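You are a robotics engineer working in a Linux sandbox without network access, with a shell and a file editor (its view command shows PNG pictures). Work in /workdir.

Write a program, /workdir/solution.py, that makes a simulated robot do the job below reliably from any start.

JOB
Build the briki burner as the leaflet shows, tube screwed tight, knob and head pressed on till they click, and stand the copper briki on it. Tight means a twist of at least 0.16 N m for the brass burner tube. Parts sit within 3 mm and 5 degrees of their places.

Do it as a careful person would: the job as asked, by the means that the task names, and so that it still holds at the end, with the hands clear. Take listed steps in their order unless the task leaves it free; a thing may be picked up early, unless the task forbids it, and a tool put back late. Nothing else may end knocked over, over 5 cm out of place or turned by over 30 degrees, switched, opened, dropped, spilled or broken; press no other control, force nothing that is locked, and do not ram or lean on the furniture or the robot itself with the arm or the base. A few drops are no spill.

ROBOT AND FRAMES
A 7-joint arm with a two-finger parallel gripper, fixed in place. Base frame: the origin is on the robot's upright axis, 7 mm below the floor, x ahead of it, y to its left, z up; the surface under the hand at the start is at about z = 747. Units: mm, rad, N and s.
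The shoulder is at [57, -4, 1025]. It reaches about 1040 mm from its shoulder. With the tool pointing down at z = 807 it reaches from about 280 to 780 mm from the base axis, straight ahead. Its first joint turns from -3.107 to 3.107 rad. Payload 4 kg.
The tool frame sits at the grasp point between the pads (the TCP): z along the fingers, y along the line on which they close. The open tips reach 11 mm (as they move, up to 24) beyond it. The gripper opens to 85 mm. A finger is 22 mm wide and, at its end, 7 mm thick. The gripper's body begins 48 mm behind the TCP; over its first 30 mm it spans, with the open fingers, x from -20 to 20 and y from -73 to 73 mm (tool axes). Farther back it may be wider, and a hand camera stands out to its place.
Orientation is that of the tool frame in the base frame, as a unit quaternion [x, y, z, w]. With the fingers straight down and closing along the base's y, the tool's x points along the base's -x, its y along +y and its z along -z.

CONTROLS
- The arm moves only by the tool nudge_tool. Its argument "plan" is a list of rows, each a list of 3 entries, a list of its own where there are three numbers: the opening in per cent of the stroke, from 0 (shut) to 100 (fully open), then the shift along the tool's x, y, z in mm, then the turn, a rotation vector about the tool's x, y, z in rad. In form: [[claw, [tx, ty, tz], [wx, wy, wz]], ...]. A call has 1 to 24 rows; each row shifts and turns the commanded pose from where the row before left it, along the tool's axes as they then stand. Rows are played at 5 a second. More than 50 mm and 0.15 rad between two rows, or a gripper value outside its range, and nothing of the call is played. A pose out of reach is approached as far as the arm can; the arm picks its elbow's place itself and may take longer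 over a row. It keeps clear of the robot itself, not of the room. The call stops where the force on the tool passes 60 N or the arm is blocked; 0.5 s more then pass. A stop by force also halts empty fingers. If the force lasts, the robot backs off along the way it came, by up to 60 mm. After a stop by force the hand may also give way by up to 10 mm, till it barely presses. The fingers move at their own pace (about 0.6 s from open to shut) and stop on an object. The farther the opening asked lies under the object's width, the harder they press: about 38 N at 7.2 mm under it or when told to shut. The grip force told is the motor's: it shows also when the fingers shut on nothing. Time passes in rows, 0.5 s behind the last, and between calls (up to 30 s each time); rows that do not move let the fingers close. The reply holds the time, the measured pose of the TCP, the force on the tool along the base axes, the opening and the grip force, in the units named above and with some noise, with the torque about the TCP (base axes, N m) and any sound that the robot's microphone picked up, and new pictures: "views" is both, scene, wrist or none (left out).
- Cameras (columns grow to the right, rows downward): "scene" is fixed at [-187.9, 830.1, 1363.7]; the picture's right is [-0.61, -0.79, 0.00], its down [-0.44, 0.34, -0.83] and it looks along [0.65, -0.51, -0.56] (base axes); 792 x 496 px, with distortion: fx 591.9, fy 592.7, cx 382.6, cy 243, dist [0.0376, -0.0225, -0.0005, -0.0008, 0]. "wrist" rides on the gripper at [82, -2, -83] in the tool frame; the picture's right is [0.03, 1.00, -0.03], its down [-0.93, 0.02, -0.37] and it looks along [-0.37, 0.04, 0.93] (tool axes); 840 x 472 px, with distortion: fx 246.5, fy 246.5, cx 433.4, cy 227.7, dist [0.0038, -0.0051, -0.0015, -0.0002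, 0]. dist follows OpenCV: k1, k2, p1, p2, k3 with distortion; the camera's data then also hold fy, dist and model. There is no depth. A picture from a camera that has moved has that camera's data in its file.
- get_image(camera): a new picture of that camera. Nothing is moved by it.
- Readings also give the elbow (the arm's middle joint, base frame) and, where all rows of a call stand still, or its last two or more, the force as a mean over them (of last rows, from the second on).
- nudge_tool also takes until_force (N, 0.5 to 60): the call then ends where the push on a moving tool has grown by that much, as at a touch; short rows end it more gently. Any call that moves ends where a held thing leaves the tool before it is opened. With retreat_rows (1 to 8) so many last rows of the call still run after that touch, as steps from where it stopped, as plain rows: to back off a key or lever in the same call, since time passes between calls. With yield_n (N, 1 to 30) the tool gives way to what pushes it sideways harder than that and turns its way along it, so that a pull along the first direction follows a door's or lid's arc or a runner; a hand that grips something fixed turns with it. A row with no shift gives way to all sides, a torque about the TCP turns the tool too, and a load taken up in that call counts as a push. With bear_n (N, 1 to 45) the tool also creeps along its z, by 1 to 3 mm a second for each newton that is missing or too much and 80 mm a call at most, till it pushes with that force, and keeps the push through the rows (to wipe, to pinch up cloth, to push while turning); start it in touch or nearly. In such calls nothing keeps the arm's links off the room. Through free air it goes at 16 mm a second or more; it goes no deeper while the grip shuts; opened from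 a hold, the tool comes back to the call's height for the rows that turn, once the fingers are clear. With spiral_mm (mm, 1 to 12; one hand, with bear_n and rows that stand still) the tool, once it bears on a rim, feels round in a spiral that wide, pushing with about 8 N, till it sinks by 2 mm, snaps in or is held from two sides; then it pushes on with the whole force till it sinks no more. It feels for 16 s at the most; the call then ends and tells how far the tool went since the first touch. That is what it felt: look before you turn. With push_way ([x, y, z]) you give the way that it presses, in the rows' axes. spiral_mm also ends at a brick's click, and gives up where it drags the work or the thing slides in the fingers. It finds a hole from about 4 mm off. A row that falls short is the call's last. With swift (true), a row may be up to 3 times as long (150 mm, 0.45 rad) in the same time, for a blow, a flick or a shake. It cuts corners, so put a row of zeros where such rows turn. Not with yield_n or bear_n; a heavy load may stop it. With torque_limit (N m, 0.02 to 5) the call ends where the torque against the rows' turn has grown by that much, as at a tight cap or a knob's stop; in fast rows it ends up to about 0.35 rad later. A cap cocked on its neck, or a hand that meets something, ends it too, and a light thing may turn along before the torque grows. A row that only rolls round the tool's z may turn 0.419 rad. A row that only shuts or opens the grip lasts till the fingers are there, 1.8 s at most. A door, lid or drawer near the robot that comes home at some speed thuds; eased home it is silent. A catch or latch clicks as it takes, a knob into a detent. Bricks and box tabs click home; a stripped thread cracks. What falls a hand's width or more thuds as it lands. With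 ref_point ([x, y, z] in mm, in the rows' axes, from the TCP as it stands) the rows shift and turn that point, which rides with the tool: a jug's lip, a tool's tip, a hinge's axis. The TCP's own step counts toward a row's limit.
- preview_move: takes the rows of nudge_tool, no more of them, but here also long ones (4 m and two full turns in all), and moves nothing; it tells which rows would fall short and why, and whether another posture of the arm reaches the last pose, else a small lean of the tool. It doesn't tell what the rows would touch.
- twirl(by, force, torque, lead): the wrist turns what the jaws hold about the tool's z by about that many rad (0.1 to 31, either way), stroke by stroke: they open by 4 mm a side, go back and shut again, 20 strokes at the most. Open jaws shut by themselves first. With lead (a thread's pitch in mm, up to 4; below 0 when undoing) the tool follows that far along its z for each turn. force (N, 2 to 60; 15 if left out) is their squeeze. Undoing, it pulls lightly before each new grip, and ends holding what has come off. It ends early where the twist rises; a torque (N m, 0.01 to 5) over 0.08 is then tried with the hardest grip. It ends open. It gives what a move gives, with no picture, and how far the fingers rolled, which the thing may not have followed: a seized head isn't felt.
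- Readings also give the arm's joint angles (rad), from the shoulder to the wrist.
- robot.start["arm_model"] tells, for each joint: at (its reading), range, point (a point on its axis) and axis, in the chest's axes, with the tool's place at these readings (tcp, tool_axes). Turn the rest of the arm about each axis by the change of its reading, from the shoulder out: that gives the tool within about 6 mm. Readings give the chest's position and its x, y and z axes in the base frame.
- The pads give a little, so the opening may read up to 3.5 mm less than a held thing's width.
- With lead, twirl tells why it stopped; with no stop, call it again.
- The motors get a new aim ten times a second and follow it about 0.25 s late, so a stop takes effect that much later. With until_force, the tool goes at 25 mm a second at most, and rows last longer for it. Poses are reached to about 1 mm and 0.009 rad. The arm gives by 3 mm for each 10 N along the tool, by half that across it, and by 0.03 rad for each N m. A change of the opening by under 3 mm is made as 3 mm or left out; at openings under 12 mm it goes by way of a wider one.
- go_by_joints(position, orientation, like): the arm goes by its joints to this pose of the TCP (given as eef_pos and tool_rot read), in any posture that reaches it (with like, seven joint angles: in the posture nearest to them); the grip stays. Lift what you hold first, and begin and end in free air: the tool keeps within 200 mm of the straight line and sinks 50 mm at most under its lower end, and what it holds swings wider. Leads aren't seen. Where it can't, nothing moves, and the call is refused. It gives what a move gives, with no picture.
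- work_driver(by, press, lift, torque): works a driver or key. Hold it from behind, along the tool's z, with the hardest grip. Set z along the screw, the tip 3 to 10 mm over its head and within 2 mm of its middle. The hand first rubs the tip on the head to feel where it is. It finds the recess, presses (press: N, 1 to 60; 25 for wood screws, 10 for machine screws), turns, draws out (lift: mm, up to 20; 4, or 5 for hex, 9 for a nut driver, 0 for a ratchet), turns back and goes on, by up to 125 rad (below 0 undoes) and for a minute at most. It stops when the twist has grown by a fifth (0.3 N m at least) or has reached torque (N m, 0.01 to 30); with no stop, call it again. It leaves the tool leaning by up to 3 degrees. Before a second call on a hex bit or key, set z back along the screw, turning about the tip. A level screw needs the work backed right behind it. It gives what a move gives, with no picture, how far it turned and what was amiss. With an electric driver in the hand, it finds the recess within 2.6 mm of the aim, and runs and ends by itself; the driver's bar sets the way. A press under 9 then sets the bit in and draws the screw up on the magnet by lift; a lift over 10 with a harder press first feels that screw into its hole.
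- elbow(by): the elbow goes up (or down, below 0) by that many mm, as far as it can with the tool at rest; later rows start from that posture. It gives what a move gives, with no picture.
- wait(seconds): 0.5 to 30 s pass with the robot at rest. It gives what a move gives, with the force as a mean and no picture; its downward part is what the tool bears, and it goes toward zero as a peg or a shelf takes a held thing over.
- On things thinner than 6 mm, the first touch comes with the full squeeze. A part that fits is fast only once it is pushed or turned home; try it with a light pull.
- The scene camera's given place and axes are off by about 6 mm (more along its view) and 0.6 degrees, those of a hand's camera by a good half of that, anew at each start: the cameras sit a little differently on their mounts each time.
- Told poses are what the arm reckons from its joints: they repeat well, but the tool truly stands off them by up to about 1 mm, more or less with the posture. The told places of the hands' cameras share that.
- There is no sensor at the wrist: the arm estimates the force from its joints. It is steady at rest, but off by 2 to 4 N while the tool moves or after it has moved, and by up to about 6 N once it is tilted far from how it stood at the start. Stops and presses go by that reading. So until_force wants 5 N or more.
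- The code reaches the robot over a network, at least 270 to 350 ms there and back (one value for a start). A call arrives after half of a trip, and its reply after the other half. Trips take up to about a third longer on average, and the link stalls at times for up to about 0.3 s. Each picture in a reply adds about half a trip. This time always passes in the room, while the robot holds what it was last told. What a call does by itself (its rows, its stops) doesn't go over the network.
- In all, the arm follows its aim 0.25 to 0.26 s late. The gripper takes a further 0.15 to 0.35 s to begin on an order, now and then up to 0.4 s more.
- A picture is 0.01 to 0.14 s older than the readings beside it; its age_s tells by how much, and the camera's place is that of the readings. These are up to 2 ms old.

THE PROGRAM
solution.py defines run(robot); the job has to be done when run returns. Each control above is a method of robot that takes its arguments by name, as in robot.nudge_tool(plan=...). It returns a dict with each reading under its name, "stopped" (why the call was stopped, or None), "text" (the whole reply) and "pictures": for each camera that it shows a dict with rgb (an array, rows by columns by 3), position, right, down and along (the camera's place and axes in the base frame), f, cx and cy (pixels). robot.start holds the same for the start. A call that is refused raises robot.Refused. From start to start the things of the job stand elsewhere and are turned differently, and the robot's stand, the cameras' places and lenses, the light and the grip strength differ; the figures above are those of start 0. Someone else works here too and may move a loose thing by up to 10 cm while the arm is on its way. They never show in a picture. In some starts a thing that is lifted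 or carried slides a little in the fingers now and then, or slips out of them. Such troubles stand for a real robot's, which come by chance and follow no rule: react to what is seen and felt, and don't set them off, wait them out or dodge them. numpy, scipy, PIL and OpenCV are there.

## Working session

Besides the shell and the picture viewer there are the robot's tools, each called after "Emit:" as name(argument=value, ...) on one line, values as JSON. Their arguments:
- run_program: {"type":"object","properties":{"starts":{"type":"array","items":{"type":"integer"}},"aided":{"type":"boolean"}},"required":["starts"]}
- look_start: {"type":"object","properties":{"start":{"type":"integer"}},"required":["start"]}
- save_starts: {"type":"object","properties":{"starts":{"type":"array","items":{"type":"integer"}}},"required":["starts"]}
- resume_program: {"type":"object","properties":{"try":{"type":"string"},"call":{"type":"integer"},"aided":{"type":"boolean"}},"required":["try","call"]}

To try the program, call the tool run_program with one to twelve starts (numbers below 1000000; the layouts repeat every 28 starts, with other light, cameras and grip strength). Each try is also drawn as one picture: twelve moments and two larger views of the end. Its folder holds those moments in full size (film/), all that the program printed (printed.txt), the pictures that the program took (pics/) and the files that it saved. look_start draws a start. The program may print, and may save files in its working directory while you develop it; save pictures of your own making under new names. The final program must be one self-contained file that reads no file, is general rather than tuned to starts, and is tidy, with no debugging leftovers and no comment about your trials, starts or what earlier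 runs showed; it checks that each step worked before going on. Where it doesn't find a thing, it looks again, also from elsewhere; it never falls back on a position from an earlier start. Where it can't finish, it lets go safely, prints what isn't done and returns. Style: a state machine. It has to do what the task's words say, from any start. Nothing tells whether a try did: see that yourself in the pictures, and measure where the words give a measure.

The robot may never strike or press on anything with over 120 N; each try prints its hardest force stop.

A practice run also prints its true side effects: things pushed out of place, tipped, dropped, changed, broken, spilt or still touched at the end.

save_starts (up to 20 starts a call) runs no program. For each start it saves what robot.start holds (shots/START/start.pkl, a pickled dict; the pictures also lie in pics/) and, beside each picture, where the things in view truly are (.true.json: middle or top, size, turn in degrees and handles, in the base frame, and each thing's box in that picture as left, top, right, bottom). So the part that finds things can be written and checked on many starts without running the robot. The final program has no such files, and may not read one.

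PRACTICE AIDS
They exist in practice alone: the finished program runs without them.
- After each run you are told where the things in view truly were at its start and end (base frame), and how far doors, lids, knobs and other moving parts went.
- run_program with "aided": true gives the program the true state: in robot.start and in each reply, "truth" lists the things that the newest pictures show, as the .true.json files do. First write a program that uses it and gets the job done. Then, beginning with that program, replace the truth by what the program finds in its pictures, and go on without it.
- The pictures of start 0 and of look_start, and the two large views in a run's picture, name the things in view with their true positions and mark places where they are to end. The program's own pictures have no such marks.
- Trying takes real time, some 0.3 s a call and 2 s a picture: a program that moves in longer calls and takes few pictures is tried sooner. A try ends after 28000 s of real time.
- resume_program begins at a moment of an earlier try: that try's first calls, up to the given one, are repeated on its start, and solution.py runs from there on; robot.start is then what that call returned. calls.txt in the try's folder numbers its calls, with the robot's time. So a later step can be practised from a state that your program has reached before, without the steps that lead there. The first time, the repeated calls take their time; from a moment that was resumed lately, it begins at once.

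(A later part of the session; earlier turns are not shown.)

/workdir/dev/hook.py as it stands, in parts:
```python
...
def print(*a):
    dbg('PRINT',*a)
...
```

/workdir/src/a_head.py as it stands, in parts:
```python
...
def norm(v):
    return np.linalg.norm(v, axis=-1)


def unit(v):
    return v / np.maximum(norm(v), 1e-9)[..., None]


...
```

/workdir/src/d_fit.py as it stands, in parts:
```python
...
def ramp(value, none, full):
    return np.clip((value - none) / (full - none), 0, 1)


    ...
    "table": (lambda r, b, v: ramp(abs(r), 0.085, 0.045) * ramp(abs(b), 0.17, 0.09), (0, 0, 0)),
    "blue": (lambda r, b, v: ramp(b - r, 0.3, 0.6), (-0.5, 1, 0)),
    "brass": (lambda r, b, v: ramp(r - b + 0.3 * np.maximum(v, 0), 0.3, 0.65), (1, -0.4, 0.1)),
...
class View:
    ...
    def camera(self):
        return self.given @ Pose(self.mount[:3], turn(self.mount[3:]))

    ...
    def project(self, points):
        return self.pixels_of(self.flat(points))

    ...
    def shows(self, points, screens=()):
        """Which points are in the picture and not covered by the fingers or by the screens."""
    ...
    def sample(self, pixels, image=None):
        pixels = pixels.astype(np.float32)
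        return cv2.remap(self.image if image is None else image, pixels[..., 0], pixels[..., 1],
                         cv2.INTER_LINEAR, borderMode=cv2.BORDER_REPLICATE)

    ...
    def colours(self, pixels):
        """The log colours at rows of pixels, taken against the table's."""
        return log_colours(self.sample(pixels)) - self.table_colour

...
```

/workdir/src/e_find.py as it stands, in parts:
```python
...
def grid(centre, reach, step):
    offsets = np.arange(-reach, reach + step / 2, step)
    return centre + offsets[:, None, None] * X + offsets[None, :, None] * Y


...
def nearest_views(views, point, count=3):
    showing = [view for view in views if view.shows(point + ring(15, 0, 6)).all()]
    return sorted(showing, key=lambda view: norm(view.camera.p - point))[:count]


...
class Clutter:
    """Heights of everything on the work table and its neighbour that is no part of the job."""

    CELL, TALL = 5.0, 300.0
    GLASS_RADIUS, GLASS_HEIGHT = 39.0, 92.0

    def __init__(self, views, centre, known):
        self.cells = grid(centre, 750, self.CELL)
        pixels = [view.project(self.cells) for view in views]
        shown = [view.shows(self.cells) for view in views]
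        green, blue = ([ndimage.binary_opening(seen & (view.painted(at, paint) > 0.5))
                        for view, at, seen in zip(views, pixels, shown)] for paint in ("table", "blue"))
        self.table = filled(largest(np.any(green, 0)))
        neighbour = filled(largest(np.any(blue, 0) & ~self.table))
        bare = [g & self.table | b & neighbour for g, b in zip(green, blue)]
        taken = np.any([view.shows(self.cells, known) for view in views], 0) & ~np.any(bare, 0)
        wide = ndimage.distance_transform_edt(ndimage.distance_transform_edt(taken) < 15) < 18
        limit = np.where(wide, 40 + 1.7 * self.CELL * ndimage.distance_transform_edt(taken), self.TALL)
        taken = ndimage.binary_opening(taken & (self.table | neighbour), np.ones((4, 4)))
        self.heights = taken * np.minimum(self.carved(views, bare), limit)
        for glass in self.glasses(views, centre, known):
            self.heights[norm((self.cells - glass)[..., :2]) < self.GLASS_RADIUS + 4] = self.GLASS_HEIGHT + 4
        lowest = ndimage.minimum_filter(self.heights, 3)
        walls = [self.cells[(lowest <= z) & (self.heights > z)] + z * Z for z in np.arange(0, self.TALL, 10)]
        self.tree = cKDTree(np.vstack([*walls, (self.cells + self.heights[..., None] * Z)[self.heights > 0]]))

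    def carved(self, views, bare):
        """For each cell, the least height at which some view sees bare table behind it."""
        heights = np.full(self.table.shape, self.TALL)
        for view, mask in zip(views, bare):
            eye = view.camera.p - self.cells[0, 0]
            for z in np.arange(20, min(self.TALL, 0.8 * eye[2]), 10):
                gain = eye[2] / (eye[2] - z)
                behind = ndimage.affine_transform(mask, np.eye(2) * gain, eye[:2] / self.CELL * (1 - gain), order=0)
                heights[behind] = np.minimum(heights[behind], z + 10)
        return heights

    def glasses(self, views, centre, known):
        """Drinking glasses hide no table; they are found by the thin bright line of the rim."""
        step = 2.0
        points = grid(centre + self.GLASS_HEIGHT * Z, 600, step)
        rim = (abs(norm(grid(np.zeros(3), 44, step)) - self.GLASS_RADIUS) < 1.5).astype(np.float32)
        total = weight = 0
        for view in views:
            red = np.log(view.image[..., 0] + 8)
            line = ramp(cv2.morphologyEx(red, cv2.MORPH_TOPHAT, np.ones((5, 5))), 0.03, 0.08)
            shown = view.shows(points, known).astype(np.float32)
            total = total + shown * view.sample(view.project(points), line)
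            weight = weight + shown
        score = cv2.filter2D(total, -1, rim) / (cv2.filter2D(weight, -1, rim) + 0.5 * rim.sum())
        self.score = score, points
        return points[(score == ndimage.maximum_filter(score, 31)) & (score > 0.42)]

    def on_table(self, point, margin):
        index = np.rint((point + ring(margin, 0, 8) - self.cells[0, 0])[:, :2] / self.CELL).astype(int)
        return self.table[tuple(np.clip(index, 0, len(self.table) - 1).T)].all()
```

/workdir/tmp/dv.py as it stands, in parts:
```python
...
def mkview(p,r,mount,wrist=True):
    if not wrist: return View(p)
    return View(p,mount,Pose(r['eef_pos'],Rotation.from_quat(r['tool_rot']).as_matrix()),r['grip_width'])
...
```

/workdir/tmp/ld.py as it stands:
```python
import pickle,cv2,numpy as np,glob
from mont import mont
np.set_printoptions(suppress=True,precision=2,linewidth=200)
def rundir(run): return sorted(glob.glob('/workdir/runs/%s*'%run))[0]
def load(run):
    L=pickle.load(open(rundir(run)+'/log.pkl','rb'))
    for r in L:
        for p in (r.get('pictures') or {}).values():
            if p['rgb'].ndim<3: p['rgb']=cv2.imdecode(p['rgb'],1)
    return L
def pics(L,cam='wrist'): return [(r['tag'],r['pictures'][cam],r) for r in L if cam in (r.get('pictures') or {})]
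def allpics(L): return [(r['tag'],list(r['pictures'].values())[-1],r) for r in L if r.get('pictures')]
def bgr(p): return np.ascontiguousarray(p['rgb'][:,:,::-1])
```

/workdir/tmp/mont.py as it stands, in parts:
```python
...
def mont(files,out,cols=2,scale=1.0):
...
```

View /workdir/tmp/a.jpg

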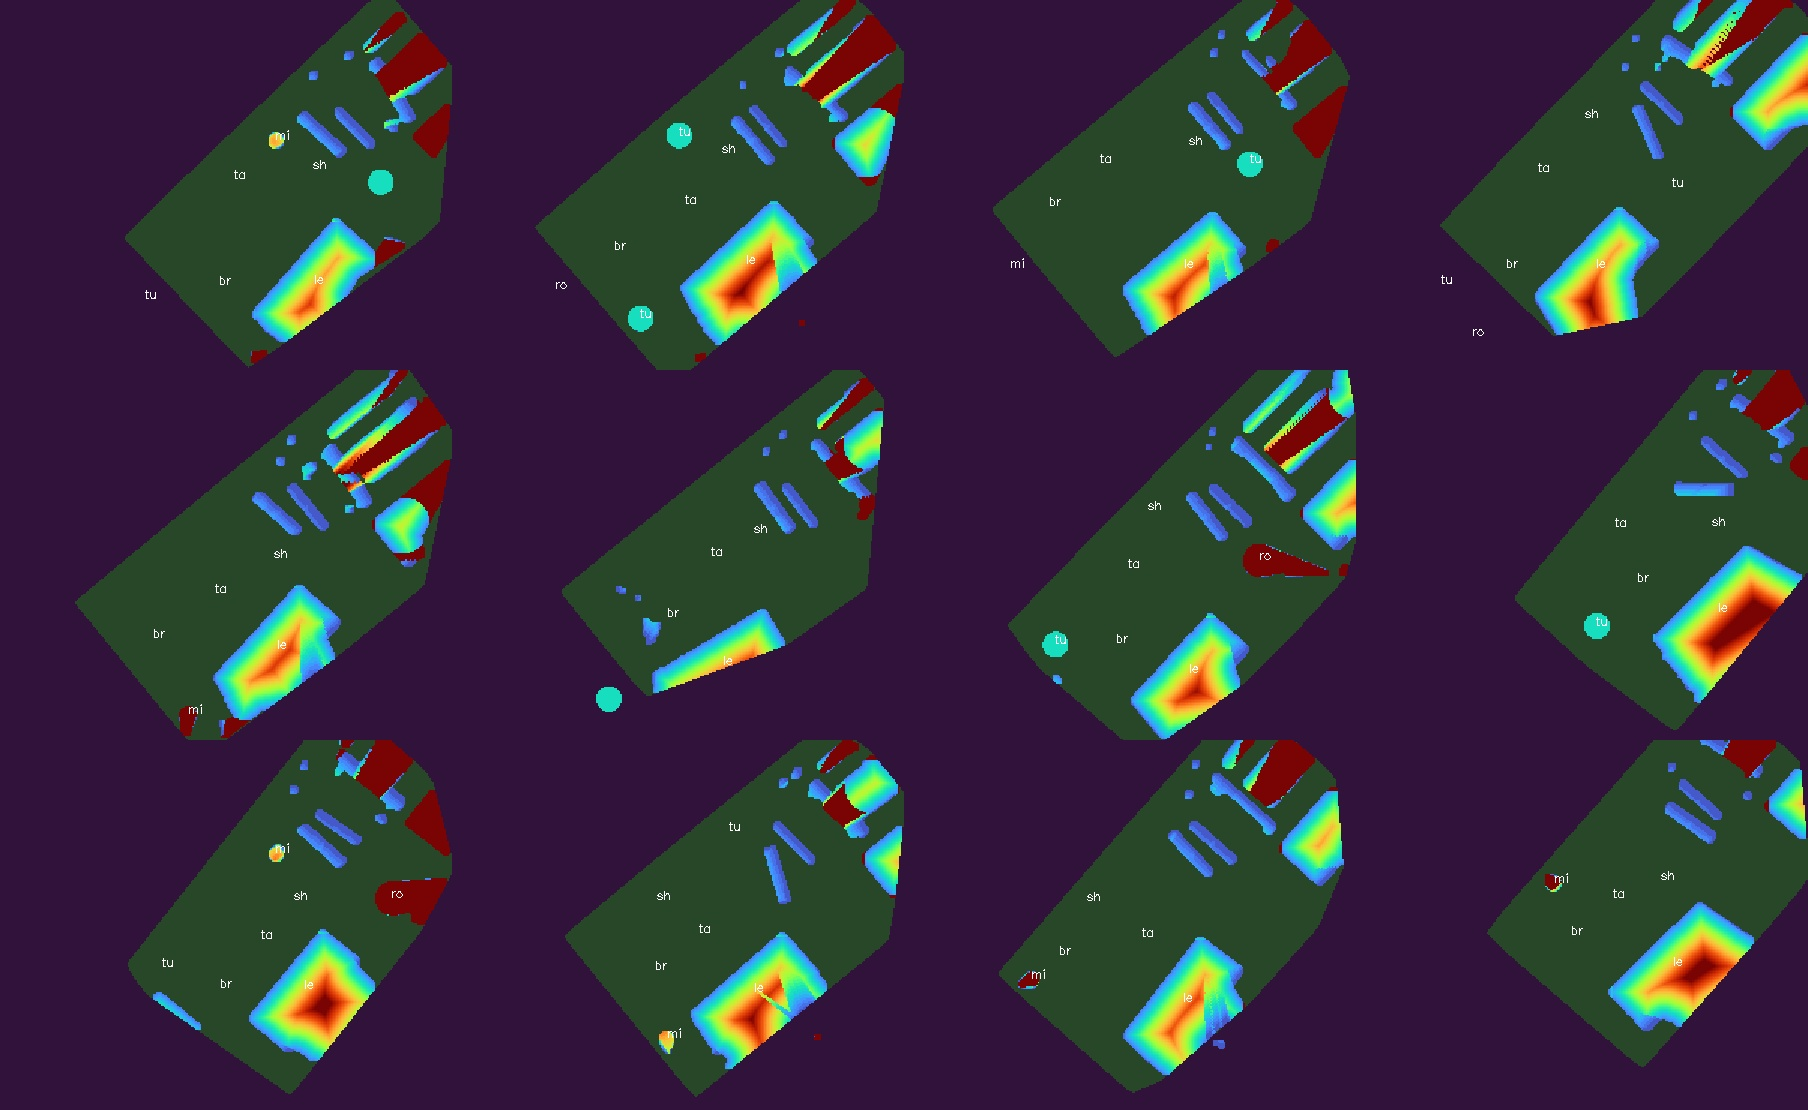

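```bash
cd /workdir/tmp; cat > t7.py <<'EOF'
from dv import *
CAL=pickle.load(open('cal8.pkl','rb'));ims=[]
for n,g in ((37,[523,632]),(20,[656,119]),(21,[200,500]),(47,[752,377])):
    m,tp,ty,s=CAL[n];L=load('008_start%d'%n);V=[mkview(p,r,m) for t,p,r in pics(L)][1:]
    c=np.array([*g,tp[2]+92]);print(n,[np.median(v.colours(v.project(grid(np.array([650,-200,tp[2]]),40,10))),(0,1)) for v in V[:2]])
    for v in nearest_views(V[:7],c,5): ims.append(cv2.convertScaleAbs(v.sample(v.project(grid(c,80,.8)))[:,:,::-1],alpha=1.3))
mont(ims,'a.jpg',5)
EOF
python3 t7.py
```

```text
37 [array([0.03, 0.27, 0.25], dtype=float32), array([0.02, 0.27, 0.25], dtype=float32)]
20 [array([0.01, 0.26, 0.29], dtype=float32), array([0.  , 0.26, 0.32], dtype=float32)]
21 [array([-0.07,  0.33,  0.25], dtype=float32), array([-0.08,  0.34,  0.28], dtype=float32)]
47 [array([-0.01,  0.23,  0.05], dtype=float32), array([-0.01,  0.23,  0.09], dtype=float32)]
```

View /workdir/tmp/a.jpg

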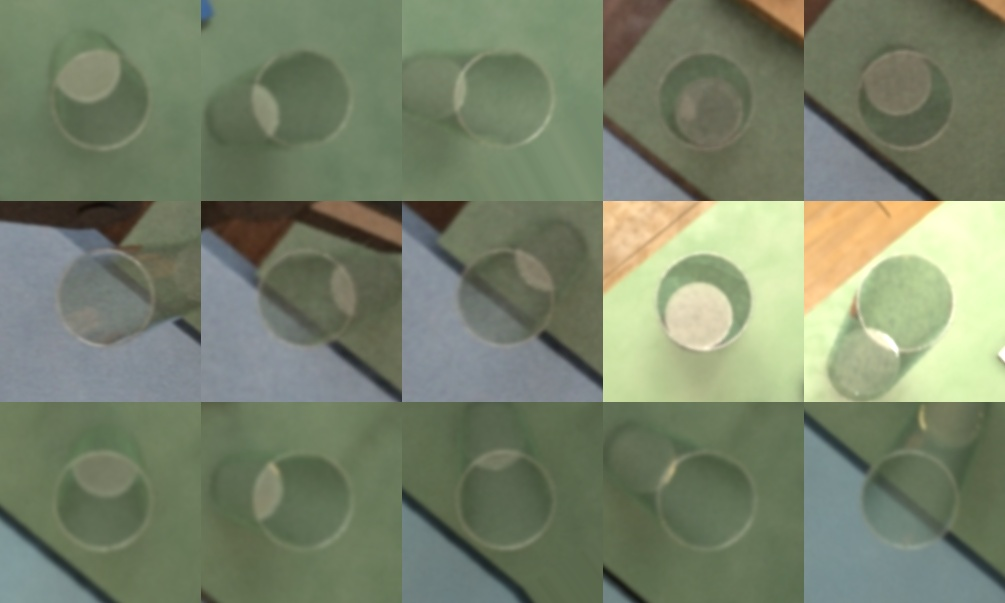

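```bash
cd /workdir && python3 - <<'EOF'
s=open('src/e_find.py').read()
a=s.index('    def glasses(');b=s.index('    def on_table')
s=s[:a]+'''    def glasses(self, views, centre, known):
        """Drinking glasses hide no table; they are found by edges that run round at the height of their rims."""
        points = grid(centre + self.GLASS_HEIGHT * Z, 600, 2.0)
        offsets = grid(np.zeros(3), 44, 2.0)
        rim = 1.0 * (abs(norm(offsets) - self.GLASS_RADIUS) < 3)
        across = rim * np.exp(2j * np.arctan2(offsets[..., 1], offsets[..., 0]))
        total = weight = 0
        for view in views:
            red = np.log(view.sample(view.project(points))[..., 0] + 8)
            slope = np.gradient(red, axis=0) + 1j * np.gradient(red, axis=1)
            shown = view.shows(points, known) * np.exp(-(norm(points - view.camera.p) / 450) ** 2)
            total = total + shown * slope ** 2 / (abs(slope) ** 2 + 0.012 ** 2)
            weight = weight + shown
        score = ((cv2.filter2D(total.real, -1, across.real) + cv2.filter2D(total.imag, -1, across.imag))
                 / (cv2.filter2D(weight, -1, rim) + 0.2 * rim.sum()))
        self.score = score, points
        return points[(score == ndimage.maximum_filter(score, 31)) & (score > 0.25)]

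'''+s[b:]
s=s.replace('39.0, 92.0','38.5, 92.0').replace('for paint in ("table", "blue"))','for paint in ("table", "slate"))').replace('green, blue =','green, slate =').replace('np.any(blue, 0)','np.any(slate, 0)').replace('zip(green, blue)','zip(green, slate)')
s=s.replace('''        wide = ndimage.distance_transform_edt(ndimage.distance_transform_edt(taken) < 15) < 18
        limit = np.where(wide, 40 + 1.7 * self.CELL * ndimage.distance_transform_edt(taken), self.TALL)
''','''        limit = self.easel_heights(taken)
''')
s=s.replace('''    def carved(self''','''    def easel_heights(self, taken):
        """A bound on the heights: what is as wide as a leaflet's easel slopes up away from the robot."""
        wide = ndimage.distance_transform_edt(ndimage.distance_transform_edt(taken) < 16) < 24
        index = np.indices(taken.shape)
        outward = np.moveaxis(unit(self.cells[..., :2]), -1, 0)
        behind = np.cumprod([ndimage.map_coordinates(taken, index - k * outward, order=0) for k in range(32)], 0)
        return np.where(wide, 40 + 1.7 * self.CELL * behind.sum(0), self.TALL)

    def carved(self''')
open('src/e_find.py','w').write(s)
s=open('src/d_fit.py').read()
s=s.replace('''    "blue": (''','''    "slate": (lambda r, b, v: ramp(b - r, 0.1, 0.18) * ramp(b - r, 0.75, 0.6), (0, 0, 0)),
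    "blue": (''')
open('src/d_fit.py','w').write(s)
EOF
cd tmp; sed -i 's/(sc>.2)/(sc>.12)/; s/mont(ims,.a.jpg.,4)/mont(ims,"a.jpg",4,.7)/' t6.py; python3 t6.py
```

```text
29 1.0 [([896.0, 60.0], 80.0, 92.0)] good [0.54] bad [(0.49, [504, 844]), (0.32, [520, 338])]
30 0.9 [([350.0, 334.0], 80.0, 92.0), ([957.0, 206.0], 80.0, 92.0)] good [0.64, 0.55] bad [(0.32, [164, 758]), (0.31, [180, 332])]
35 1.0 [([443.0, 730.0], 80.0, 92.0)] good [0.59] bad [(0.38, [410, 222]), (0.37, [484, 234])]
37 1.0 [([845.0, -139.0], 80.0, 92.0), ([523.0, 632.0], 80.0, 92.0)] good [0.63, 0.46] bad [(0.37, [502, 196]), (0.36, [946, 2])]
39 1.0 [] good [] bad [(0.29, [848, 342]), (0.29, [198, 324])]
43 0.9 [] good [] bad [(0.36, [992, 102]), (0.33, [854, 316])]
45 1.0 [([810.0, 83.0], 80.0, 92.0)] good [0.6] bad [(0.36, [914, 374]), (0.32, [680, 830])]
47 1.0 [([752.0, 377.0], 80.0, 92.0)] good [0.63] bad [(0.34, [396, 432]), (0.34, [194, 324])]
20 0.9 [([656.0, 119.0], 80.0, 92.0)] good [0.53] bad [(0.31, [12, 782]), (0.28, [712, 716])]
21 0.9 [([200.0, 500.0], 80.0, 92.0)] good [0.6] bad [(0.38, [512, 384]), (0.31, [576, 382])]
24 1.0 [] good [] bad [(0.32, [532, 356]), (0.31, [588, 354])]
27 1.0 [] good [] bad [(0.31, [478, -226]), (0.3, [104, 392])]
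```

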